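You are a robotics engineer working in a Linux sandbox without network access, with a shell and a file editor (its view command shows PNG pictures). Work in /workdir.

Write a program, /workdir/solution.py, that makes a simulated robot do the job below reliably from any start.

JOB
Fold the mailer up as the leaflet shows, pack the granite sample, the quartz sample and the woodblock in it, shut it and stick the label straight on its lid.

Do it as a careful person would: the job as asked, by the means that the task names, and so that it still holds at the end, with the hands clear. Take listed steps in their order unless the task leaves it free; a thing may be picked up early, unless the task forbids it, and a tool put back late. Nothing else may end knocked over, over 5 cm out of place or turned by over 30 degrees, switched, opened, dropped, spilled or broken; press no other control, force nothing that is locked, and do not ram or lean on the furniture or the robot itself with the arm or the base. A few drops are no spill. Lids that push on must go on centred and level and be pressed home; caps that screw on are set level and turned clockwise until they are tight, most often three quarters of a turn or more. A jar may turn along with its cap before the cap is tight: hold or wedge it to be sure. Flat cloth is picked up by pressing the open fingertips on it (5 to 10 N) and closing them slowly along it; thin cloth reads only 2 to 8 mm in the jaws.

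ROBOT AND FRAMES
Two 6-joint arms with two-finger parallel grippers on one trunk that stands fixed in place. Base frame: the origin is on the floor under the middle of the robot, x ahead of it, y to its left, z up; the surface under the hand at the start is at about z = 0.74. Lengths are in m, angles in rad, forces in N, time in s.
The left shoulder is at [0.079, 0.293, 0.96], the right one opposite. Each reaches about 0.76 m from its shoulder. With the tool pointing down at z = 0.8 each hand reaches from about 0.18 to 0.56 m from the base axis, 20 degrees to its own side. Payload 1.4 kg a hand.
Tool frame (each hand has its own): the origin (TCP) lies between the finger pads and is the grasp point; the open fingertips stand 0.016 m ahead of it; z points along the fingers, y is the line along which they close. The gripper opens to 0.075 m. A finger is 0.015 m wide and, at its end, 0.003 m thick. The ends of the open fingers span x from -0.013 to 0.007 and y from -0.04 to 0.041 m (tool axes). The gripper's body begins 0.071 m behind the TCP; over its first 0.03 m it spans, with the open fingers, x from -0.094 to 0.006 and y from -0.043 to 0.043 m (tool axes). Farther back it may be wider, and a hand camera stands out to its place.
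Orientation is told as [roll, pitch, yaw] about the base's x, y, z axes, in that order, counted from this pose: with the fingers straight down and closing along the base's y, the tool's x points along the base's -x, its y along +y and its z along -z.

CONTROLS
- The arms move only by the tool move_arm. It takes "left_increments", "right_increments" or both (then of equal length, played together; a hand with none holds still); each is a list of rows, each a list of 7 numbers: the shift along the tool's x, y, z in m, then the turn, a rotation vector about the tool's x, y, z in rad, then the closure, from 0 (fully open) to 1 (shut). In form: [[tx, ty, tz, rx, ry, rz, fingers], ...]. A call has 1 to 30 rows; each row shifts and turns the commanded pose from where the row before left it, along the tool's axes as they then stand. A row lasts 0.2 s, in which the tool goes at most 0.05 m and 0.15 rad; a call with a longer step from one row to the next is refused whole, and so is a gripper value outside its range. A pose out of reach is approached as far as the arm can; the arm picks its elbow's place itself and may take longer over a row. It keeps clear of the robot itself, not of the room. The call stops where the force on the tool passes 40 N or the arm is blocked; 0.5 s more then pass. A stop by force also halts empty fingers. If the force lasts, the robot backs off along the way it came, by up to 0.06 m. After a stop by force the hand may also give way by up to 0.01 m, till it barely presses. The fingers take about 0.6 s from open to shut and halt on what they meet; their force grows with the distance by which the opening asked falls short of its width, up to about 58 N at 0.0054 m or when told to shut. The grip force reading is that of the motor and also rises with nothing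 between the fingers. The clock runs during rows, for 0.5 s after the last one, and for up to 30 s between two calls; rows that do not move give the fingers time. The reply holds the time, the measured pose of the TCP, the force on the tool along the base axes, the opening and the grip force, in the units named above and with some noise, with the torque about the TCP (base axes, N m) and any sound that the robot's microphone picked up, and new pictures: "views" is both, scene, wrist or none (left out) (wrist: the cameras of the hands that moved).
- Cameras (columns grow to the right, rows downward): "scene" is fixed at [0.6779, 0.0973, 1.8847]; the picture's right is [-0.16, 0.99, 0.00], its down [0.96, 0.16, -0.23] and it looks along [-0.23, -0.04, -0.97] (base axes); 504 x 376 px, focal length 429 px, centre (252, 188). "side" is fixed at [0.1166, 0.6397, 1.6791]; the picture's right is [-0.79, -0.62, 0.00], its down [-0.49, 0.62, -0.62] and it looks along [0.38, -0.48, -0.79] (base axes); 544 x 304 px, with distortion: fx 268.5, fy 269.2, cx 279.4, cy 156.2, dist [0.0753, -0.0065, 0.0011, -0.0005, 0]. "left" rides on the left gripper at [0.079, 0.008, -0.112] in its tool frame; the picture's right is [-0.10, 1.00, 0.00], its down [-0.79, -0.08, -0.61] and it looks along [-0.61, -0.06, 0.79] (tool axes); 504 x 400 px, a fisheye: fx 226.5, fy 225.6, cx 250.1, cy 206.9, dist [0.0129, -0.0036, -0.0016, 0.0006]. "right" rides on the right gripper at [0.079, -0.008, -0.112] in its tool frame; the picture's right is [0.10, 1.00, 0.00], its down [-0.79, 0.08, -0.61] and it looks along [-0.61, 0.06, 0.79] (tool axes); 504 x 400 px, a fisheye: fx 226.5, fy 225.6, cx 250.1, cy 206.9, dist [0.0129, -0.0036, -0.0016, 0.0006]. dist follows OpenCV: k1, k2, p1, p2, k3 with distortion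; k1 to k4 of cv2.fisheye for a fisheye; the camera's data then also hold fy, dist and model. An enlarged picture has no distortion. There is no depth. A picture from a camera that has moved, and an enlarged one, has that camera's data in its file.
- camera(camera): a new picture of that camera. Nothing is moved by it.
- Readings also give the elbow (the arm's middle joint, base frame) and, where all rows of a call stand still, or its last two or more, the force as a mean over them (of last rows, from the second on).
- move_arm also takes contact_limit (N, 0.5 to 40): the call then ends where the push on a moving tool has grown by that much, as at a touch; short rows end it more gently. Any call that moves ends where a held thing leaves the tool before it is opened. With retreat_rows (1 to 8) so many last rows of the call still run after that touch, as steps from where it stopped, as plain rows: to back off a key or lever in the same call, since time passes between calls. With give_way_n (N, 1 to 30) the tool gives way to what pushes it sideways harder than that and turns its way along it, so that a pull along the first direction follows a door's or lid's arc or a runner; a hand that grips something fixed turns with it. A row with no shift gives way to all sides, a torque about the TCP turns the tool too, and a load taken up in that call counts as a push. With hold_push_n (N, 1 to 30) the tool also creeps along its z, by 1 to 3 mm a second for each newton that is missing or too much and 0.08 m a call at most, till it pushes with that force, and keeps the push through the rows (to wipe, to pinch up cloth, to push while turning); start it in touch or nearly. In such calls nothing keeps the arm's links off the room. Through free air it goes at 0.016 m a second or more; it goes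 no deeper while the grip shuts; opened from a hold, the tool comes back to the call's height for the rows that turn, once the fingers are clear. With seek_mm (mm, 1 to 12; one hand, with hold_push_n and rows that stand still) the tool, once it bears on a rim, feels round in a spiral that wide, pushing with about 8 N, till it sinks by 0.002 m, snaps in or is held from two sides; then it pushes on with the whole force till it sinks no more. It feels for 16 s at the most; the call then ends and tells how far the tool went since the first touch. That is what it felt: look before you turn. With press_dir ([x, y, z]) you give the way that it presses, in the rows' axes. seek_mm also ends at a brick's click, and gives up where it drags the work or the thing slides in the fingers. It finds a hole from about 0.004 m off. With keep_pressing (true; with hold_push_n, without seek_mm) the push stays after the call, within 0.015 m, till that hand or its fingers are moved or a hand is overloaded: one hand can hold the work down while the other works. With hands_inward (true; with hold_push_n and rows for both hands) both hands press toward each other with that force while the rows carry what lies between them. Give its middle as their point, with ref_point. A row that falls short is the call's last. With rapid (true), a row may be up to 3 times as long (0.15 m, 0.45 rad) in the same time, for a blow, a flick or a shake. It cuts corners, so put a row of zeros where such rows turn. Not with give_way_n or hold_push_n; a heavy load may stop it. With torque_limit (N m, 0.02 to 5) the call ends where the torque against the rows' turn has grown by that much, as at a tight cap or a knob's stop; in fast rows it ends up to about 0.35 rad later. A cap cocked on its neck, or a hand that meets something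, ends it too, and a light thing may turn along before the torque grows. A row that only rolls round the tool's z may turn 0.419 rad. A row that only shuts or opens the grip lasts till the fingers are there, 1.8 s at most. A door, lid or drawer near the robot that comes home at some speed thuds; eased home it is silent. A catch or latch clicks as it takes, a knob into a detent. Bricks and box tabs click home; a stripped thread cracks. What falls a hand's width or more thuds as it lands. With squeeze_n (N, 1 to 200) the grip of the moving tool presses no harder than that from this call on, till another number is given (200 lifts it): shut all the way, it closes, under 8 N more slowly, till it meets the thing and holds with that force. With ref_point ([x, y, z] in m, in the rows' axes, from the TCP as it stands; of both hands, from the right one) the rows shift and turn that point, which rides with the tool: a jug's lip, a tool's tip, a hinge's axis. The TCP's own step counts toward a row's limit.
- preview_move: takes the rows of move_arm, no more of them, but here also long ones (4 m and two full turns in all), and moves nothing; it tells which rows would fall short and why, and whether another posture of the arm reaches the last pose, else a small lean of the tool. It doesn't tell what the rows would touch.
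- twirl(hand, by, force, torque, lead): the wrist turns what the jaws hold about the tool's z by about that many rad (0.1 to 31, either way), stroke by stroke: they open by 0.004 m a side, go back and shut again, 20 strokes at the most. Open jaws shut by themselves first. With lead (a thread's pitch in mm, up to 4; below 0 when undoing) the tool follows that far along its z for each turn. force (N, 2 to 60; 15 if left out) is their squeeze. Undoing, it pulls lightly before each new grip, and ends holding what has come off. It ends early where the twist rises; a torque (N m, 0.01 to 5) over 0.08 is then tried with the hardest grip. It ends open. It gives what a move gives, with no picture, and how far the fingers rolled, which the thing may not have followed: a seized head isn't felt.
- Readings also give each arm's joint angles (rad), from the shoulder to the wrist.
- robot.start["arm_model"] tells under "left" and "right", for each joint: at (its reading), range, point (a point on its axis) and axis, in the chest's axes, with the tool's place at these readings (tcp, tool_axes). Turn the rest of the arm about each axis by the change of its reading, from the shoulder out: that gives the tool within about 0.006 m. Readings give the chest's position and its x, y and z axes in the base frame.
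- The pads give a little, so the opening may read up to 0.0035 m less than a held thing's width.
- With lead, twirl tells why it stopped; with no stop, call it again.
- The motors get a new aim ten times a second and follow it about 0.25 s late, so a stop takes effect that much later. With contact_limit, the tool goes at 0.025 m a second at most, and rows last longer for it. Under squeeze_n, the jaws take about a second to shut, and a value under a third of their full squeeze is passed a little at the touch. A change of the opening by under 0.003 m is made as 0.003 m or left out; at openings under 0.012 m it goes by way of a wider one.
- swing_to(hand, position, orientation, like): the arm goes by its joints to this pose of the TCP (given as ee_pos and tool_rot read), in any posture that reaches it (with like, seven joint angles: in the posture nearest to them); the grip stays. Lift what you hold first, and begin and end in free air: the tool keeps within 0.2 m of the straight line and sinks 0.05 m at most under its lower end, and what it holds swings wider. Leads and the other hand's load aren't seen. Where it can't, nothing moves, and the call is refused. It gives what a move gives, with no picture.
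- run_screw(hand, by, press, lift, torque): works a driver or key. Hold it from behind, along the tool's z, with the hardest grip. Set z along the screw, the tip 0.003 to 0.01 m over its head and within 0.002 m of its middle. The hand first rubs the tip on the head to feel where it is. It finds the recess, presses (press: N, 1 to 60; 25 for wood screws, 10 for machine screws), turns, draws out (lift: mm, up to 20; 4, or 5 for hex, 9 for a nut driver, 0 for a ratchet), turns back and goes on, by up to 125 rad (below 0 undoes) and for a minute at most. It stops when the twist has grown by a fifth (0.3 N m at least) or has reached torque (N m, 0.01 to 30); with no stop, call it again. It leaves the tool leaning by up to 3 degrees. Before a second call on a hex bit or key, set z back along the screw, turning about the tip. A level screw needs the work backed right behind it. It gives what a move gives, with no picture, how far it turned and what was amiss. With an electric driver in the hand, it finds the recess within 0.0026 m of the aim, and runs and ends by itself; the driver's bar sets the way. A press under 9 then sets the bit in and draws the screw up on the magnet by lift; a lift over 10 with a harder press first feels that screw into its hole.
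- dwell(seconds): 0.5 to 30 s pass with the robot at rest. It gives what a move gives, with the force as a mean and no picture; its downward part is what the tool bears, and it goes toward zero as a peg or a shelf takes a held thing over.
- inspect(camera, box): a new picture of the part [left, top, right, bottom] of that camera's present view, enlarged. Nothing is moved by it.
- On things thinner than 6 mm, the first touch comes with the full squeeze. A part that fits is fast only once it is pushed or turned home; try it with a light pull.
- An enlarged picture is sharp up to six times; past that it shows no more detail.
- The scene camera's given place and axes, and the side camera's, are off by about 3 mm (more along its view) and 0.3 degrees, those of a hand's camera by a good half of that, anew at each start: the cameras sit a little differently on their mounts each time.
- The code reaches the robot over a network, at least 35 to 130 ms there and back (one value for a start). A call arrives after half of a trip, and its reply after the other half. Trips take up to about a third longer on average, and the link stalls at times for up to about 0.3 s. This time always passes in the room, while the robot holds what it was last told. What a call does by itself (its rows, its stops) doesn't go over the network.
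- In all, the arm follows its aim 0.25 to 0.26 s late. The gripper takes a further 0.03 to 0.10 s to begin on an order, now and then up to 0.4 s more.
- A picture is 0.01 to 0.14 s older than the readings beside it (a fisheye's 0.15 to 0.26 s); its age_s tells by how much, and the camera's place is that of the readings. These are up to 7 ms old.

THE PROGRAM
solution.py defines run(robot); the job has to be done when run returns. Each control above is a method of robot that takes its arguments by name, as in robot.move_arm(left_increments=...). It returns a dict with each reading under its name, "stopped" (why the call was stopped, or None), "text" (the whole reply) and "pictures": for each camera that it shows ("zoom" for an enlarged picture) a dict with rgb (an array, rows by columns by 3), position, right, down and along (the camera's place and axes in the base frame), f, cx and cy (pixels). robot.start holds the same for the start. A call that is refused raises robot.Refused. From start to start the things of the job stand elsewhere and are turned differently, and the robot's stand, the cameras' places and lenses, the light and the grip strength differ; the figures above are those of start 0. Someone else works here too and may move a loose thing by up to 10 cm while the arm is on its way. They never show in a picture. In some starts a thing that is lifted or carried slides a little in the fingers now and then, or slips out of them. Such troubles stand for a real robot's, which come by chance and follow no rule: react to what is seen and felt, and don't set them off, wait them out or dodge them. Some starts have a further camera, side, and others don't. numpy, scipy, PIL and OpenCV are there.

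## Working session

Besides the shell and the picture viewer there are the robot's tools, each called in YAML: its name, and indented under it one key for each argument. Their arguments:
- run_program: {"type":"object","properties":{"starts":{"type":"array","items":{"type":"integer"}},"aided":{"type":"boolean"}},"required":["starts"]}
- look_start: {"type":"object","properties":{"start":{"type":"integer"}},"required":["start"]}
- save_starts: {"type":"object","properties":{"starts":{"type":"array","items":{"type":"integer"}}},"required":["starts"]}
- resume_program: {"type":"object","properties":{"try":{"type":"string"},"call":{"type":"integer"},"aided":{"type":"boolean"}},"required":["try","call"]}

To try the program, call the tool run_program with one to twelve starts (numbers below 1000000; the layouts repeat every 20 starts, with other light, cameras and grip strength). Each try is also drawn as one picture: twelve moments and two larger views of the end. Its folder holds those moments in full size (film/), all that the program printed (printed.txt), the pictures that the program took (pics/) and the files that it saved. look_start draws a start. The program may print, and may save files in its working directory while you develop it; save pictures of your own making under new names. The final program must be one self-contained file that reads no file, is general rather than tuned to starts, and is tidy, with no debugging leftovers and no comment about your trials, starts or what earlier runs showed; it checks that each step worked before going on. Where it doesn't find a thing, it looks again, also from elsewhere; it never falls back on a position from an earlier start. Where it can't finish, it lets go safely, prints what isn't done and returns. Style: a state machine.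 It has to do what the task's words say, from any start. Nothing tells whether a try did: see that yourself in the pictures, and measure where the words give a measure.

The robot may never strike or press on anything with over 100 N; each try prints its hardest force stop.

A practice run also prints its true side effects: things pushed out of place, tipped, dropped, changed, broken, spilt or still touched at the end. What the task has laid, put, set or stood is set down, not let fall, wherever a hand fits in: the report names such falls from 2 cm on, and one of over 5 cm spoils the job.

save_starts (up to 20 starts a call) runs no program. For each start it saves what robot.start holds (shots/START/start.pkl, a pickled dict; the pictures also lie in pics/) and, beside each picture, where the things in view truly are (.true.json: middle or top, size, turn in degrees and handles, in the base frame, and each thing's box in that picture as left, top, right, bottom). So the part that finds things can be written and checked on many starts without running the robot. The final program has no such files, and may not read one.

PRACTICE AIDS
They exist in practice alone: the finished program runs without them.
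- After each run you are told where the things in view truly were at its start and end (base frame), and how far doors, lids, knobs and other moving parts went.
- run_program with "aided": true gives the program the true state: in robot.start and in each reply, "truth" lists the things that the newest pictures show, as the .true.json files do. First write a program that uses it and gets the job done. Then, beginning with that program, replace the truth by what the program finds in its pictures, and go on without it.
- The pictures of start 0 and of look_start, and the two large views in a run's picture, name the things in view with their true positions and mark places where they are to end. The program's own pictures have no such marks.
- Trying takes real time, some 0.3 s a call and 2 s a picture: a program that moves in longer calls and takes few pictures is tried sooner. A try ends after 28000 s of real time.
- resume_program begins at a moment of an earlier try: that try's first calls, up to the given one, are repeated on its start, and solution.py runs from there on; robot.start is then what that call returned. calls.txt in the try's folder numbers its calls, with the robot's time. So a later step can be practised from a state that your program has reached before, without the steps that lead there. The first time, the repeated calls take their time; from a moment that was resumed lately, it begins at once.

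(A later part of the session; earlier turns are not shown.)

```bash
cd /workdir; cat src/g_work.py src/l_run.py dev.py
```

```text
BERTHS = (-52, 0, 52)
LIKELY = {**dict.fromkeys(NAMES, (0, 20, 50, 88)), "lid": (0, 11, 35, 66, 91)}
OTHER = {"left": "right", "right": "left"}
SHOULDER = {hand: np.array([0.06, 0.3 * s, 0.96]) for hand, s in SIDE.items()}


def misplacement(mailer, goal):
    """How far the mailer is from a pose, in units of 8 mm and 3 degrees."""
    return max(abs(wrap(goal.yaw - mailer.yaw)) / 0.05, np.linalg.norm((goal.p - mailer.p)[:2]) / 0.008)


class Flap:
    """A panel that turns about its crease, from `out` toward `up`; all in the mailer's frame (mm, degrees, N)."""

    def __init__(self, crease, out, length, up=(0, 0, 1)):
        self.crease, self.out, self.up = np.array(crease, float), np.array(out, float), np.array(up, float)
        self.length = length

    def along(self, angle):
        c, s = cos_sin(angle)
        return self.out * c + self.up * s

    def at(self, angle, radius, behind=0.0):
        return self.crease + self.along(angle) * radius - self.along(angle + 90) * behind

    def push(self, angle, inward, onward):
        return self.along(angle + 90) * onward - self.along(angle) * inward


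def hand_up(pose):
    """The way from the fingertips to the wrist in the mailer's frame."""
    return -(rot(EZ, math.pi / 2) @ tool(*pose))[:, 2]


def blend(x, marks, values):
    return np.array([np.interp(x, marks, column) for column in zip(*values)])


def sweep(first, last, step):
    return np.linspace(first, last, math.ceil(abs(last - first) / step) + 1)


def land(u, v, z=CARD, push=4.0, over=110.0, **aim):
    """The way down onto a level surface, ending with a push on it."""
    return [dict(at=(u, v, over), push=(0, 0, 0), **aim), dict(at=(u, v, z + 14)), dict(at=(u, v, z - 1), pace=4),
            dict(push=(0, 0, -push))]


class Bench:
    """Moves and looks in the mailer's own frame.

    Ways are written for the right hand as the one that acts and the left as its helper, in mm, degrees and N,
    with the tool as (heading, tilt, lean) and a heading of 0 toward the lid. For the left hand they are mirrored."""

    def __init__(self, robot):
        self.rig = Rig(robot)
        self.arms = self.rig.arms
        self.mailer = self.station = None
        self.hand, self.attempt = "right", 0
        self.in_work, self.doubtful = (), ()
        self.blocks, self.berths = [], list(BERTHS)
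        self.clicks_before = {}

    def to_base(self, point):
        flip, out = np.array([-SIDE[self.hand], 1, 1]), dict(point)
        if "at" in point:
            out["at"] = self.mailer.at(*flip * point["at"])
        if "push" in point:
            out["push"] = self.mailer.R @ (flip * point["push"])
        if "tool" in point:
            R = point["tool"] if np.ndim(point["tool"]) == 2 else tool(*point["tool"])
            mirror = np.diag([1, flip[0], 1])
            out["tool"] = self.mailer.R @ rot(EZ, math.pi / 2) @ mirror @ R @ mirror
        for key, factor in (("pad", int(flip[0])), ("gap", MM), ("pace", MM)):
            if key in point:
                out[key] = point[key] * factor
        return out

    def ways(self, act, helper):
        return {hand: [self.to_base(p) for p in way]
                for hand, way in ((self.hand, act), (OTHER[self.hand], helper)) if way}

    def work(self, act=(), helper=(), rest=0, **options):
        self.rig.go(self.ways(act, helper), rest, **options)

    def place_of(self, hand):
        """Where a hand's fingertips are, as the ways name places."""
        return (self.arms[hand].tip - self.mailer.p) @ self.mailer.R / MM * (-SIDE[self.hand], 1, 1)

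    def aim_of(self, hand):
        return (self.arms[hand].aim["at"] - self.mailer.p) @ self.mailer.R / MM * (-SIDE[self.hand], 1, 1)

    def lift_off(self, hand, height=110.0, gap=8.0):
        """The way straight up from wherever the hand is. The jaws part first, as card can wedge between shut ones."""
        u, v, z = self.aim_of(hand)
        return [dict(push=(0, 0, 0)), dict(gap=max(gap, self.arms[hand].aim["gap"] / MM), rows=2), dict(at=(u, v, max(z, height)))]

    def pressing(self, hand):
        return np.any(self.arms[hand].aim["push"])

    def require_grip(self, hand, what):
        if self.arms[hand].width < 0.0008:
            raise Trouble(f"{what} is not in the jaws")

    def press_on(self, hand, spot, push, pose):
        """Sets a hand's shut fingertips down on a narrow spot; what it misses from just above is made up for."""
        role, spot = "act" if hand == self.hand else "helper", np.array(spot, float)
        over = dict(at=(*spot[:2], max(self.aim_of(hand)[2], spot[2] + 15)), tool=pose, gap=0, pad=0, push=(0, 0, 0))
        self.work(**{role: [over, dict(at=spot + (0, 0, 10), pace=15)]}, rest=2)
        spot -= (self.place_of(hand) - self.aim_of(hand)) * (1, 1, 0)
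        self.work(**{role: [dict(at=spot - (0, 0, 1), pace=4), dict(push=(0, 0, -push), rows=3)]}, rest=2)

    def park(self, *hands):
        """Takes hands up and back to their own sides, out of the scene camera's way."""
        ways = {}
        for hand in hands:
            at = self.arms[hand].aim["at"]
            ways[hand] = [dict(push=NO_PUSH), dict(at=np.r_[at[:2], max(at[2], 0.88)], pace=0.04),
                          dict(at=np.array([0.21, 0.46 * SIDE[hand], 0.93]), tool=tool(40 * SIDE[hand]), pad=0, pace=0.04)]
        self.rig.go(ways)

    def match(self, view, expect):
        """The mailer as it best fits a view, with these guesses for its panels' angles, and how well it does."""
        doubt = np.diag([0.008, 0.008, 0.001, 0.003, 0.003, 0.04]) ** 2

        def fit(guess, handicap):
            seen, _, agreeing = fit_mailer(view, guess, doubt, dict.fromkeys(expect, 8.0))
            return agreeing - gainsaying(view, seen) - handicap, seen, guess

        guesses = itertools.product(*map(np.atleast_1d, expect.values()))
        fits = [fit(self.mailer.folded(dict(zip(expect, angles))), 10 * (k > 0)) for k, angles in enumerate(guesses)]
        likeliest = sorted(fits, key=merit_of)[-6:]
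        if likeliest[-1][0] < 150:
            fits += [fit(search_near(view, guess), 25) for _, _, guess in likeliest]
        return max(fits, key=merit_of)[:2]

    def observe(self, hand=None, expect=None):
        """Finds the mailer anew, and the angles of the panels that `expect` has guesses for, the likeliest first.

        A place other than the known one has to be seen twice; the other hand's and the scene camera are asked if need be."""
        doubts = {name: self.mailer.angles[name] for name in self.doubtful}
        expect = {**{name: (now, *(a for a in LIKELY[name] if abs(a - now) > 9)) for name, now in doubts.items()}, **(expect or {})}
        fits = []
        for camera in (hand, hand, OTHER[hand], None) if hand else (None,):
            if len(fits) == 1:
                self.rig.wait(0.5)
            view = self.rig.look(camera) if camera else self.rig.overview(self.mailer.at(0, 47, 0))
            agreeing, seen = self.match(view, expect)
            witnesses = [self.mailer] * (agreeing >= 40) + [other for _, other in fits] * (agreeing >= 120)
            if any(misplacement(seen, other) < 0.8 for other in witnesses):
                break
            fits.append((agreeing, seen))
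        else:
            agreeing, seen = max(fits, key=merit_of)
        if agreeing < 40:
            raise Trouble("the mailer is not to be made out")
        self.mailer = Mailer(seen.p, rot(EZ, seen.yaw), seen.angles)
        return agreeing

    def glance(self, expect):
        """The angles of some panels as the acting hand sees them from close by; the mailer's place is left as it is."""
        return self.match(self.rig.look(self.hand), expect)[1].angles

    def angle(self, part):
        """How far a panel is folded; of a pair, the one on the acting hand's side."""
        return self.mailer.angles[part if part in PANELS else f"{self.hand} {part}"]

    def require(self, name, least):
        if self.mailer.angles[name] < least:
            raise Trouble(f"the {name} panel is folded by {self.mailer.angles[name]:.0f} degrees only")


ATTEMPTS = 4
FALL_BACK = {"calibrate": "survey", "clear": "plan", "to_middle": "plan", "front_wall": "start_front",
             "first_side": "back_wall", "lay_label": "take_label"}


class Job(Labelling):
    """The state machine. Each state is a method that returns the next one's name, or raises Trouble."""

    def run(self, state="survey"):
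        failures = Counter()
        while state:
            self.attempt = failures[state]
            try:
                state = self.step(state)
            except Trouble as trouble:
                failures[state] += 1
                print(f"{state}: {trouble}")
                self.recover()
                if failures[state] == ATTEMPTS:
                    print(f"Not done: the job stops at the step {state}.")
                    return
                state = FALL_BACK.get(state, state)

    def step(self, state):
        following = getattr(self, state)()
        self.in_work = self.doubtful = ()
        return following

    def recover(self):
        """Lets go, takes the hands away and looks at what has become of the mailer."""
        for _ in range(ATTEMPTS):
            try:
                self.rig.move({hand: [dict(push=NO_PUSH, rows=3), dict(gap=min(arm.width + 0.012, OPEN), rows=2),
                                      dict(gap=OPEN if arm.width > 0.0008 else 0.012, rows=4)]
                               for hand, arm in self.arms.items()}, squeeze_n=200)
                self.rig.move({hand: [dict(at=np.r_[arm.tip[:2], max(arm.tip[2], TABLE + 0.14)], pace=0.012)]
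                               for hand, arm in self.arms.items()})
                self.park(*SIDE)
                self.heed_clicks()
                self.doubtful = self.in_work
                if self.mailer:
                    self.observe()
                if self.station and self.angle("back") < 10 and misplacement(self.mailer, self.station) > 2:
                    self.place(self.station)
                return
            except Trouble as trouble:
                print(f"letting go: {trouble}")


def run(robot):
    Job(robot).run()


import base64, zlib, pickle, time, traceback
np.set_printoptions(precision=1, suppress=True, linewidth=200)
LOG = open("log.txt", "w"); TRACE = open("trace.pkl", "wb")
def log(*a): print(*a, file=LOG, flush=True)
SHORT = {"front": "front wall", "back": "back wall", "lid": "lid", "tuck": "tuck flap"}
for _s in SIDE:
    SHORT.update({_s + " front ear": _s + " front ear", _s + " back ear": _s + " back ear", _s + " outer": _s + " outer wall",
                  _s + " top": _s + " wall top", _s + " inner": _s + " inner wall", _s + " wing": _s + " lid wing"})
LAYOUTS = [(0.404, 0.047), (0.349, 0.118), (0.415, 0.061), (0.454, -0.037), (0.474, -0.094), (0.36, 0.131), (0.49, -0.028), (0.469, 0.162), (0.34, 0.088), (0.451, 0.098), (0.453, 0.157), (0.448, 0.02), (0.426, 0.05), (0.451, 0.333), (0.472, 0.073), (0.497, 0.134), (0.352, 0.002), (0.449, 0.017), (0.455, 0.194), (0.417, 0.177)]
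def abbr(n): return "".join(w[0] for w in n.split()) if " " in n else n[:4]


class Tap:
    """Counts calls and keeps the truth."""
    def __init__(s, robot, n=0):
        s.r, s.n, s.start, s.Refused, s.truth, s.t = robot, n, robot.start, robot.Refused, {}, robot.start.get("t", 0)
        s.keep(robot.start); s.job = None
        if "left" not in (s.start.get("pictures") or {}):
            dummy = dict(rgb=np.zeros((4, 4, 3), np.uint8), position=[0, 0, 0], right=[1, 0, 0], down=[0, 1, 0], along=[0, 0, 1], f=1, cx=1, cy=1)
            s.start = {**s.start, "pictures": {"left": dummy, "right": dummy}}
    def keep(s, r):
        if r.get("truth"): s.truth = {e["name"]: e for e in r["truth"]}
        s.t = r.get("t", s.t)
    def __getattr__(s, name):
        def call(**k):
            s.n += 1
            r = getattr(s.r, name)(**k); s.keep(r)
            rec = {q: v for q, v in r.items() if q not in ("pictures",)}
            rec.update(n=s.n, call=name, opts={q: v for q, v in k.items() if "incr" not in q}, cams=list(r.get("pictures") or []))
            j = s.job
            if j and j.mailer: rec.update(mailer=(j.mailer.p, j.mailer.R, dict(j.mailer.angles)), hand=j.hand, scene_error=j.rig.scene_error,
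                arms={h: dict(offsets=a.offsets, mount=a.mount, shift=a.shift, camera=a.camera, q=a.true_angles - a.offsets, aim=a.aim) for h, a in j.arms.items()})
            pickle.dump(rec, TRACE); TRACE.flush()
            if name not in ("camera", "inspect"):
                for l in r["text"].split("\n"):
                    if not l.startswith(("t:", "left_", "right_", "chest")) and "joints allow" not in l and "stops so far" not in l and l.strip(): log("   TEXT #%d" % s.n, l[:200])
            return r
        return call


class Dev(Job):
    def __init__(s, robot):
        s.tap = Tap(robot); super().__init__(s.tap); s.tap.job = s
    def true_angles(s):
        return {n: s.tap.truth["mailer " + t]["now"] for n, t in SHORT.items() if "mailer " + t in s.tap.truth}
    def true_pose(s):
        m = s.tap.truth.get("mailer")
        if not m or s.mailer is None: return ""
        return "pose err %s %.1f tilt %s" % ((s.mailer.at(0, 0, 1.5) - m["centre"]) @ s.mailer.R * 1000, math.degrees(wrap(s.mailer.yaw - math.radians(m["yaw"]))), m.get("tilt"))
    def hands(s, only_helper=False):
        out = ""
        for h in (s.hand, OTHER[s.hand]):
            a = s.arms[h]
            if (h == s.hand and not only_helper) or np.any(a.aim["push"]):
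                out += " %s %s d%s F%s w%.1f/%.0f" % (h[0], np.round(s.aim_of(h)).astype(int), np.round(s.place_of(h) - s.aim_of(h)).astype(int), np.round(a.push @ s.mailer.R * (-SIDE[s.hand], 1, 1)).astype(int), a.width * 1000, a.reading.get(h + '_finger_force', 0))
        return out
    def note(s, tag, cams=None):
        if "dry" in s.tap.start: return
        if tag in ("hold", "slid"): return log(tag + s.hands(True))
        angles, pose, first = {}, "", s.tap.n + 1
        for c in cams or (s.hand,):
            if c in SIDE: s.tap.camera(camera=c)
            elif c in s.cams or c == "label":
                p, size = (s.arms["right"].tip, 0.08) if c == "label" else (s.mailer.at(0, 20, 40), 0.2) if s.mailer.angles["lid"] < 80 else (s.mailer.at(10, 0, 66), 0.09)
                if c == "label": c = "side" if "side" in s.cams else "scene"
                pic = Picture(s.cams[c]); u, v = pic.project(p); k = size * pic.f[0] / np.linalg.norm(p - pic.position); H, W = pic.rgb.shape[:2]
                s.tap.inspect(camera=c, box=[int(max(0, u - k * W / H)), int(max(0, v - k)), int(min(W, u + k * W / H)), int(min(H, v + k))])
            angles.update(s.true_angles()); pose = s.true_pose() or pose
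            e = s.tap.truth.get("label")
            if e and hasattr(s, "spin"): angles = {}; pose = "label %s yaw %.1f tilt %s size %s" % ((e["centre"] - s.mailer.p) @ s.mailer.R * 1000, e["yaw"] - math.degrees(s.mailer.yaw), e["tilt"], e["size"])
        log("%s #%d t%.0f" % (tag, first, s.tap.t) + s.hands(), "|", " ".join("%s=%.0f" % (abbr(n), a) for n, a in angles.items() if abs(a) > 1 or abs(s.mailer.angles[n]) > 1), "|", pose)
    def observe(s, hand=None, expect=None):
        if "dry" in s.tap.start:
            s.mailer = s.mailer.folded({n: float(np.ravel(a)[0]) for n, a in (expect or {}).items()}); return 200
        n = super().observe(hand, expect); t = s.true_angles()
        log("  look #%d %s n=%d" % (s.tap.n, hand, n), " ".join("%s %.0f/%s" % (abbr(m), s.mailer.angles[m], "%.0f" % t[m] if m in t else "?") for m in NAMES[1:] if m in (expect or {}) or abs(t.get(m, s.mailer.angles[m]) - s.mailer.angles[m]) > 3), s.true_pose())
        if CHEAT: s.mailer = s.mailer.folded(t)
        return n
    def true_blocks(s):
        return [np.r_[e["centre"][:2], math.radians(e["yaw"] + 90)] for n, e in s.tap.truth.items() if n.endswith("sample") or n == "woodblock"]
    def take_stock(s):
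        super().take_stock(); tb = s.true_blocks(); e = s.tap.truth.get("label")
        err = lambda b, t: "%.0f,%.0f,%.0f" % (*(b[:2] - t[:2]) * 1000, (math.degrees(b[2] - t[2]) + 90) % 180 - 90)
        log("  stock #%d" % s.tap.n, [("%.3f,%.3f" % tuple(b[:2]), err(b, min(tb, key=lambda t: np.linalg.norm(t[:2] - b[:2]))) if tb else "") for b in s.blocks],
            e and err(s.label, np.r_[e["centre"][:2], math.radians(e["yaw"] + 90)]), s.true_pose())
    def drag(s, b, g):
        log("  drag %.3f,%.3f -> %.3f,%.3f" % (*b[:2], *g[:2])); super().drag(b, g)
    def stroke(s, g, *a):
        m = s.mailer; super().stroke(g, *a)
        log("  stroke (%.3f %.3f %.0f) -> (%.3f %.3f %.0f) miss %s %.1f" % (*m.p[:2], math.degrees(m.yaw), *g.p[:2], math.degrees(g.yaw), (s.mailer.p - g.p)[:2] * 1000, math.degrees(wrap(s.mailer.yaw - g.yaw))))
    def save(s, state):
        keep = pack_up({k: v for k, v in s.__dict__.items() if k not in ("tap", "rig", "arms", "cams", "zone")})
        arms = {h: {k: v for k, v in a.__dict__.items()} for h, a in s.arms.items()}
        for a in arms.values(): a["reading"] = {k: v for k, v in a["reading"].items() if k not in ("pictures", "text", "truth")}
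        cams = {c: {k: v for k, v in d.items() if k != "rgb"} | {"shape": np.shape(d["rgb"])} for c, d in s.cams.items()}
        open("state_%03d_%s.pkl" % (s.tap.n, state), "wb").write(zlib.compress(pickle.dumps(dict(state=state, n=s.tap.n, t=s.tap.t, keep=keep, arms=arms, cams=cams, scene_error=s.rig.scene_error))))
    def restore(s, d):
        s.__dict__.update(unpack(d["keep"])); s.tap.n = d["n"]; s.rig.scene_error = d["scene_error"]
        for h, a in d["arms"].items(): s.arms[h].__dict__.update(a)
        s.cams = {c: {**v, "rgb": np.zeros(v["shape"], np.uint8) + 50} for c, v in d["cams"].items()}
        s.rig.scene = View(s.cams["scene"]); return d["state"] if d["state"] and not START else START


def pack_up(x):
    if type(x).__name__ in ("Box", "Ground", "Mailer"): return {"__class": type(x).__name__, **pack_up(x.__dict__)}
    if isinstance(x, dict): return {k: pack_up(v) for k, v in x.items()}
    if isinstance(x, list): return [pack_up(v) for v in x]
    return x.astype(np.float16) if isinstance(x, np.ndarray) and x.size > 1e4 and x.dtype == np.float32 else x
def unpack(x):
    if isinstance(x, dict) and "__class" in x:
        o = object.__new__(globals()[x["__class"]]); o.__dict__.update({k: unpack(v) for k, v in x.items() if k != "__class"}); return o
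    if isinstance(x, dict): return {k: unpack(v) for k, v in x.items()}
    if isinstance(x, list): return [unpack(v) for v in x]
    return x.astype(np.float32) if isinstance(x, np.ndarray) and x.dtype == np.float16 else x


def dev_step(s, state):
    if state == STOP: return None
    s.visits = getattr(s, "visits", 0) + 1
    if s.visits > 60: return None
    log("== %s #%d t%.0f" % (state, s.tap.n, s.tap.t))
    try: state = Job.step(s, state)
    except Trouble as e:
        log("TROUBLE %s" % e); s.note("failed", ("left", "right", "side"))
        if not RETRY: return None
        raise
    s.tap.dwell(seconds=0.5); s.save(state); return state
Dev.step = dev_step


def run(robot):
    job = Dev(robot); state = "survey"
    if "scene" in (robot.start.get("pictures") or {}) and robot.start.get("t", 0) == 0:
        m = job.tap.truth.get("mailer"); job.layout = m and int(np.argmin(np.linalg.norm(np.array(LAYOUTS) - m["centre"][:2], axis=1)))
        job.cams = {c: d for c, d in robot.start["pictures"].items() if c in ("scene", "side")}
    else:
        saved = [pickle.loads(zlib.decompress(base64.b64decode(b))) for b in SAVED]
        key = lambda r: np.r_[r["left_ee_pos"], r["right_ee_pos"]]
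        state = job.restore(min(saved, key=lambda d: np.linalg.norm(key(d["arms"]["left"]["reading"]) - key(robot.start)) if "left_ee_pos" in robot.start else 0))
    try: job.run(state)
    except Exception as e:
        log(traceback.format_exc()); print("CRASH", e)
```

```bash
cd /workdir; cat src/e_rig.py; cat tools/build.py
```

```text
TIP = 0.016
OPEN = 0.075
STIFFNESS = np.array([88.0, 78.0, 82.0, 10.5, 10.2, 10.5])
FLEX = np.array([0.0026, 0.0007, 0.0013, 0.007, 0.008, 0.0126])
FRICTION = np.radians([0.15, 0.4, 0.45, 0.35, 0.2, 0.15])
NO_PUSH = np.zeros(3)


class Trouble(Exception):
    """A step could not be carried out as planned."""


def cross_matrix(v):
    return np.cross(np.eye(3), v)


def hand_skin():
    """Points on the hand (tool frame, fingers shut), and which finger's opening moves each of them."""
    points = [(x, side * y, h, side) for h, back, thick in ((0, 5, 2), (12, 16, 5), (30, 33, 9), (52, 54, 19), (68, 94, 26))
              for x in np.linspace(-back, 7, 2 + back // 18) for y in (0, thick) for side in (-1, 1)]
    points += [(x, y, h, 0) for x in np.linspace(-96, 7, 6) for y in np.linspace(-43, 43, 5) for h in (80, 105)]
    points += [(30 * c - 44, 30 * s, h, 0) for c, s in map(cos_sin, range(0, 360, 45)) for h in (125, 145, 165)]
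    points += [(*(18 * unit(way) + (86, 0, 137)), 0) for way in itertools.product((-1, 0, 1), repeat=3) if any(way)]
    points += [(x, 0, 137, 0) for x in (10, 30, 50)]
    points = np.array(points, float)
    return np.c_[points[:, :2] * MM, TIP - points[:, 2] * MM], points[:, 3]


SKIN, SKIN_FINGER = hand_skin()
TRUNK = Box((0, 0, 0), (0.328, 0.8, 0.128), TABLE)


def skin_at(p, R, gap):
    return p + (SKIN + np.outer(SKIN_FINGER, EY) * gap / 2) @ R.T


class Arm:
    """One arm: how it truly stands for its readings, and what to command for a wanted pose and push.

    An aim is a dict: `at`, the place of the fingertips (of one of them with `pad` = +-1); `tool`, the tool's axes;
    `gap`, the opening; `push`, the force that the tips are to exert."""

    def __init__(self, hand, reading):
        self.hand = hand
        self.home = solve_arm(hand, np.array([0.38, 0.3 * SIDE[hand], 0.85]), DOWN)
        self.set_errors(np.zeros(15))
        self.reading, self.aim = reading, {"pad": 0, "push": NO_PUSH, "gap": reading[hand + "_width"]}
        self.let_be()
        (p, R), camera = self.commanded, Picture(reading["pictures"][hand])
        self.camera = R.T @ (camera.position - p), camera.axes @ R

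    def set_errors(self, errors):
        """The joints' offsets, the camera's shift and turn on its mount, and the tool's shift at the home pose."""
        self.offsets, self.mount = errors[:6], errors[6:12]
        self.shift = errors[12:] + chain(self.hand, self.home)[2] - chain(self.hand, self.home + self.offsets)[2]

    def let_be(self):
        """Takes the present pose as the commanded one, as the robot does after a stop."""
        self.commanded, self.in_step = self.read_pose, False
        self.aim = {**self.aim, "at": self.tip, "tool": self.pose[1], "push": NO_PUSH}
        self.drag = np.zeros(6)

    @property
    def read_pose(self):
        return np.array(self.reading[self.hand + "_ee_pos"]), from_rpy(self.reading[self.hand + "_tool_rot"])

    @property
    def angles(self):
        """The joint readings; the tool's pose tells them more steadily, except near a straight elbow."""
        read, q = np.delete(np.array(self.reading[self.hand + "_joint angles"]), 2), solve_arm(self.hand, *self.read_pose)
        return q if np.abs(q - read).max() < 0.03 else read

    @property
    def width(self):
        return self.reading[self.hand + "_width"]

    @property
    def squeeze(self):
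        return self.reading[self.hand + "_finger_force"]

    @property
    def push(self):
        return -np.array(self.reading.get(self.hand + "_mean force", self.reading[self.hand + "_wrist_force"]))

    @property
    def true_angles(self):
        points, axes, p, _ = chain(self.hand, self.angles)
        load = self.push if np.any(self.aim["push"]) else NO_PUSH
        return self.angles + self.offsets - FLEX * (np.cross(axes, p - points) @ load)

    @property
    def pose(self):
        _, _, p, R = chain(self.hand, self.true_angles)
        return p + self.shift, R

    @property
    def tip(self):
        p, R = self.pose
        return p + R @ self.tip_offset(self.aim)

    @staticmethod
    def tip_offset(aim):
        return np.array([0, aim["pad"] * aim["gap"] / 2, TIP])

    def tcp(self, aim):
        return aim["at"] - aim["tool"] @ self.tip_offset(aim), aim["tool"]

    def joints(self, aim):
        p, R = self.tcp(aim)
        return solve_arm(self.hand, p - self.shift, R)

    def wanted(self, aim):
        """The joint angles to command for an aim, with the joints' offsets and their give under its push allowed for."""
        q = self.joints(aim)
        points, axes, _, _ = chain(self.hand, q)
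        torque = np.cross(axes, aim["at"] - self.shift - points) @ aim.get("push", NO_PUSH)
        return q - self.offsets + torque * (1 / STIFFNESS + FLEX)

    def off_trunk(self, aim):
        """How far (m) the commanded hand stays from the robot's trunk, where the robot reckons with open fingers."""
        return TRUNK.distance(skin_at(*chain(self.hand, self.wanted(aim))[2:], OPEN)).min()

    def eased(self, aim):
        """The aim with the tool turned about its tips just so far that it stays off the joints' stops and the trunk."""
        def room(turned):
            p, R = self.tcp(turned)
            return min(margin(self.hand, p - self.shift, R, self.offsets) - 0.04, 6 * (self.off_trunk(turned) - 0.011))

        for _ in range(40):
            if room(aim) > 0:
                break
            aim = max(({**aim, "tool": aim["tool"] @ rot(axis, turn)} for axis in np.eye(3) for turn in (-0.01, 0.01)), key=room)
        return aim

    def steps(self, way):
        """The aims of a way, one for each row. `pace` (m) and `rows` in a waypoint slow its stretch down."""
        a, out = self.aim, []
        for point in way:
            b = {key: point.get(key, a[key]) for key in a}
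            a = {**a, "pad": b["pad"], "at": self.tcp(a)[0] + a["tool"] @ self.tip_offset({**a, "pad": b["pad"]})}
            b["at"] = point.get("at", a["at"])
            turn = rotvec(a["tool"].T @ b["tool"])
            if np.linalg.norm(turn) > 2:
                turn = max(turn, turn - 2 * math.pi * unit(turn), key=lambda t: margin(
                    self.hand, (self.tcp(a)[0] + self.tcp(b)[0]) / 2, a["tool"] @ from_rotvec(t / 2)))
            first, last = self.joints(a), self.joints(b)
            count = math.ceil(max(point.get("rows", 1), np.linalg.norm(b["at"] - a["at"]) / point.get("pace", 0.03),
                                  np.linalg.norm(turn) / 0.12, np.linalg.norm(b["push"] - a["push"]) / 6,
                                  np.abs(last - first).max() / 0.14,
                                  abs(b["gap"] - a["gap"]) / 0.025) - 1e-9)
            for t in np.arange(1, count + 1) / count:
                out.append({**{key: a[key] + (b[key] - a[key]) * t for key in ("at", "gap", "push")},
                            "tool": a["tool"] @ from_rotvec(turn * t), "pad": b["pad"]})
            a = b
        return out

    def leeway(self, aim, boxes=()):
        """How far (m) the arm stays from the boxes and the trunk at this aim; ten degrees to a joint's stop count as 0.01."""
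        room = margin(self.hand, *self.tcp(aim)) / 17.5
        if room <= 0:
            return room
        points, radii = self.bulk(aim)
        return min(room, self.off_trunk(aim), *((box.distance(points) - radii).min() for box in (TRUNK, *boxes)))

    def bulk(self, aim):
        """The centres and radii of balls that stand for the hand and the forearm."""
        joints = chain(self.hand, self.joints(aim))[0]
        points = np.r_[np.linspace(joints[2], joints[3], 6), joints[4:], skin_at(*self.tcp(aim), aim["gap"])]
        return points, np.where(np.arange(len(points)) < 8, 0.045, 0)

    def commands(self, aims):
        """The poses to command for these aims, with the joints' friction allowed for."""
        out, drag = [], self.drag
        last = self.joints(self.aim)
        for aim in map(self.eased, aims):
            q = self.joints(aim)
            if q[2] < 0.1:
                raise Trouble(f"the {self.hand} hand does not reach there")
            drag = np.clip(drag + (q - last) / 0.006, -1, 1)
            wanted = self.wanted(aim) + drag * FRICTION
            out.append((chain(self.hand, np.clip(wanted, Q_LOW + 0.03, Q_HIGH - 0.03))[2:], drag, aim))
            last = q
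        return out

    def place_view(self, view, q):
        """Puts a hand camera's view where it truly was at these joint readings; returns how the errors move it."""
        points, axes, p, R = chain(self.hand, q + self.offsets)
        place = p + R @ (self.camera[0] + self.mount[:3])
        view.position, view.axes = place + self.shift, self.camera[1] @ from_rotvec(self.mount[3:]).T @ R.T
        home_points, home_axes, home, _ = chain(self.hand, self.home + self.offsets)
        moves = np.cross(axes, place - points) - np.cross(home_axes, home - home_points)
        return np.block([[moves.T, R, np.zeros((3, 3)), np.eye(3)], [axes.T, np.zeros((3, 3)), R, np.zeros((3, 3))]])


class Rig:
    """The robot's two arms and its cameras, all in the true base frame."""

    def __init__(self, robot):
        self.robot = robot
        self.arms = {hand: Arm(hand, robot.start) for hand in SIDE}
        self.scene_error = np.zeros(6)
        self.scene = None
        self.clicks = 0

    def take(self, reading):
        self.clicks += str(reading.get("heard")).count("click")
        for arm in self.arms.values():
            arm.reading = reading

    def rows_for(self, aims):
        """The robot's rows for the hands' aims: for each hand the numbers, the commanded pose, the drag and the aim."""
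        rows, poses = [], {hand: self.arms[hand].commanded for hand in aims}
        for plan in zip(*(self.arms[hand].commands(a) for hand, a in aims.items())):
            plan = dict(zip(aims, plan))
            steps = {hand: (plan[hand][0][0] - p, rotvec(R.T @ plan[hand][0][1])) for hand, (p, R) in poses.items()}
            parts = 1 + int(max(max(np.linalg.norm(s) / 0.049, np.linalg.norm(t) / 0.148) for s, t in steps.values()))
            for _ in range(parts):
                row = {}
                for hand, (shift, turn) in steps.items():
                    (p, R), (_, drag, aim) = poses[hand], plan[hand]
                    poses[hand] = p + shift / parts, R @ from_rotvec(turn / parts)
                    numbers = [*(R.T @ shift / parts), *(turn / parts), np.clip(1 - aim["gap"] / OPEN, 0, 1)]
                    row[hand] = [float(n) for n in numbers], poses[hand], drag, aim
                rows.append(row)
        return rows

    def get_in_step(self, hand):
        """Rows are steps from the robot's commanded pose, which is only roughly known after a stop; a swing sets it anew."""
        arm = self.arms[hand]
        p, R = arm.commanded
        try:
            self.take(self.robot.swing_to(hand=hand, position=p.tolist(), orientation=to_rpy(R).tolist(),
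                                          like=list(arm.reading[hand + "_joint angles"])))
            arm.in_step = True
        except self.robot.Refused:
            pass

    def move(self, ways, rest=0, carrying=False, **options):
        """Plays the hands' ways together, then `rest` rows that stand still. Returns False if it was stopped.

        Card that passes out of the jaws stops the robot as a lost load does; unless `carrying`, the move goes on."""
        for hand, arm in self.arms.items():
            if not arm.in_step and not np.any(arm.aim["push"]) and arm.aim["gap"] > arm.width - 0.001 and arm.tip[2] > TABLE + 0.085:
                self.get_in_step(hand)
        aims = {hand: self.arms[hand].steps(way) for hand, way in ways.items()}
        count = max(map(len, aims.values())) + rest
        rows = self.rows_for({hand: a + a[-1:] * (count - len(a)) for hand, a in aims.items()})
        while rows:
            size = math.ceil(len(rows) / math.ceil(len(rows) / 30))
            chunk, rows = rows[:size], rows[size:]
            try:
                reply = self.robot.move_arm(**{h + "_increments": [r[h][0] for r in chunk] for h in chunk[0]}, **options)
            except self.robot.Refused as refusal:
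                raise Trouble(f"a move was refused: {refusal}")
            self.take(reply)
            if reply["stopped"]:
                self.wait(1.0)
            lost = re.search(r"row (\d+).*left the tool", reply["text"])
            if lost and not carrying:
                rows = chunk[min(int(lost[1]), len(chunk) - 1):] + rows
                for arm in self.arms.values():
                    arm.commanded, arm.in_step = arm.read_pose, False
                rows = self.rows_for({hand: [row[hand][3] if hand in row else arm.aim for row in rows]
                                      for hand, arm in self.arms.items()})
                continue
            for hand, (_, *state) in chunk[-1].items():
                self.arms[hand].commanded, self.arms[hand].drag, self.arms[hand].aim = state
            if reply["stopped"] or "out of reach" in reply["text"]:
                for hand in SIDE if reply["stopped"] else chunk[0]:
                    self.arms[hand].let_be()
                return False
        return True

    def go(self, ways, rest=0, **options):
        """A move that has to run to its end."""
        if not self.move(ways, rest, **options):
            raise Trouble("a move was stopped on its way")

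    def wait(self, seconds):
        self.take(self.robot.dwell(seconds=seconds))

    def snap(self, hand):
        """A picture of a hand's camera, taken with the arm at rest, and the joint readings that place it."""
        arm = self.arms[hand]
        for _ in range(3):
            (p, R), view = arm.read_pose, View(self.robot.camera(camera=hand)["pictures"][hand])
            if np.linalg.norm(p + R @ arm.camera[0] - view.position) < 0.004:
                break
            self.wait(0.6)
        return view, arm.true_angles - arm.offsets

    def look(self, hand):
        view, q = self.snap(hand)
        self.arms[hand].place_view(view, q)
        return view

    def place_scene(self, view):
        view.position = view.nominal[0] + self.scene_error[:3]
        view.axes = view.nominal[1] @ from_rotvec(self.scene_error[3:]).T
        return view

    def overview(self, around=None, half=0.3):
        """A picture of the scene camera, enlarged around a place if one is given."""
        if around is None or self.scene is None:
            view = self.scene = View(self.robot.camera(camera="scene")["pictures"]["scene"])
        else:
            height, width = self.scene.red.shape
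            size = half * self.scene.f[0] / np.linalg.norm(around - self.scene.position) * np.array([width / height, 1])
            middle = self.scene.project(around)
            box = np.clip(np.r_[middle - size, middle + size], 0, [width, height] * 2)
            view = View(self.robot.inspect(camera="scene", box=[int(b) for b in box])["pictures"]["zoom"])
        view.nominal = view.position, view.axes
        return self.place_scene(view)

    def calibrate(self, shots, scene, blank):
        """Finds the arms' and the cameras' errors from pictures of the flat blank.

        Returns the blank and how many pictures the worse of the two hands has added."""
        arm_spread = np.r_[np.radians([0.7, 0.6, 0.7, 2.8, 2.2, 2.4]), [0.0016] * 3, [0.003] * 3, [0.003] * 3]
        prior = np.diag(1 / np.r_[arm_spread, arm_spread, [0.003] * 3, [0.004] * 3, 0.03, 0.03, 0.1] ** 2)
        noise = np.diag([0.0008] * 3 + [0.003] * 3) ** 2
        x, doubt, used = np.zeros(39), np.linalg.inv(prior), []
        start = np.array([*blank.p[:2], blank.yaw])
        for searches in ([(40, 28, 18, 12, 8, 5, 3), (16, 10, 6, 4, 3)], [(24, 14, 8, 5, 3), (8, 5, 3)], [(6, 4, 3, 3)]):
            knowledge, pull, used = prior.copy(), -prior @ x, []
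            for hand, view, q in [("scene", scene, None)] + shots:
                H = np.zeros((6, 39))
                if hand == "scene":
                    self.place_scene(view)
                    H[:, 30:36] = np.eye(6)
                else:
                    first = 15 * list(SIDE).index(hand)
                    H[:, first:first + 15] = self.arms[hand].place_view(view, q)
                H[:3] -= cross_matrix(blank.p - view.position) @ H[3:]
                H = -H
                H[[0, 1, 5], [36, 37, 38]] = 1
                spread = H @ doubt @ H.T + noise
                seen, told, agreeing = max((fit_mailer(view, blank, 4 * spread, reaches=r) for r in searches),
                                           key=lambda fit: fit[2])
                miss = np.r_[seen.p - blank.p, rotvec(seen.R @ blank.R.T)]
                blur = np.linalg.inv(told + np.eye(6))
                if agreeing >= 130:
                    weight = np.linalg.inv(blur + noise) / (1 + miss @ np.linalg.solve(blur + spread, miss) / 20)
                    knowledge += H.T @ weight @ H
                    pull += H.T @ weight @ miss
                    used.append(hand)
            doubt = np.linalg.inv(knowledge)
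            x = x + doubt @ pull
            for arm, errors in zip(self.arms.values(), (x[:15], x[15:30])):
                arm.set_errors(errors)
            self.scene_error = x[30:36]
            blank = Mailer.lying(*(start + x[36:]))
        for arm in self.arms.values():
            arm.aim = {**arm.aim, "at": arm.tip, "tool": arm.pose[1]}
        return blank, min(used.count(hand) for hand in SIDE)
"""build.py [stop=STATE] [cheat=0] [state pkl files...] -> solution.py (dev build)"""
import sys,glob,base64,os
opt=dict(a.split('=',1) for a in sys.argv[1:] if '=' in a)
src=''.join(open(f).read() for f in sorted(glob.glob('/workdir/src/[a-y]_*.py')))
saved=[base64.b64encode(open(a,'rb').read()).decode() for a in sys.argv[1:] if '=' not in a]
src+='\n\nSTART=%r\nSTOP=%r\nCHEAT=%s\nRETRY=%s\nSAVED=%r\n'%(opt.get('start'),opt.get('stop','-'),opt.get('cheat','0'),opt.get('retry','1'),saved)+open('/workdir/dev.py').read()
if os.path.exists('/workdir/over.py'): src+='\n'+open('/workdir/over.py').read()
open('/workdir/solution.py','w').write(src)
```

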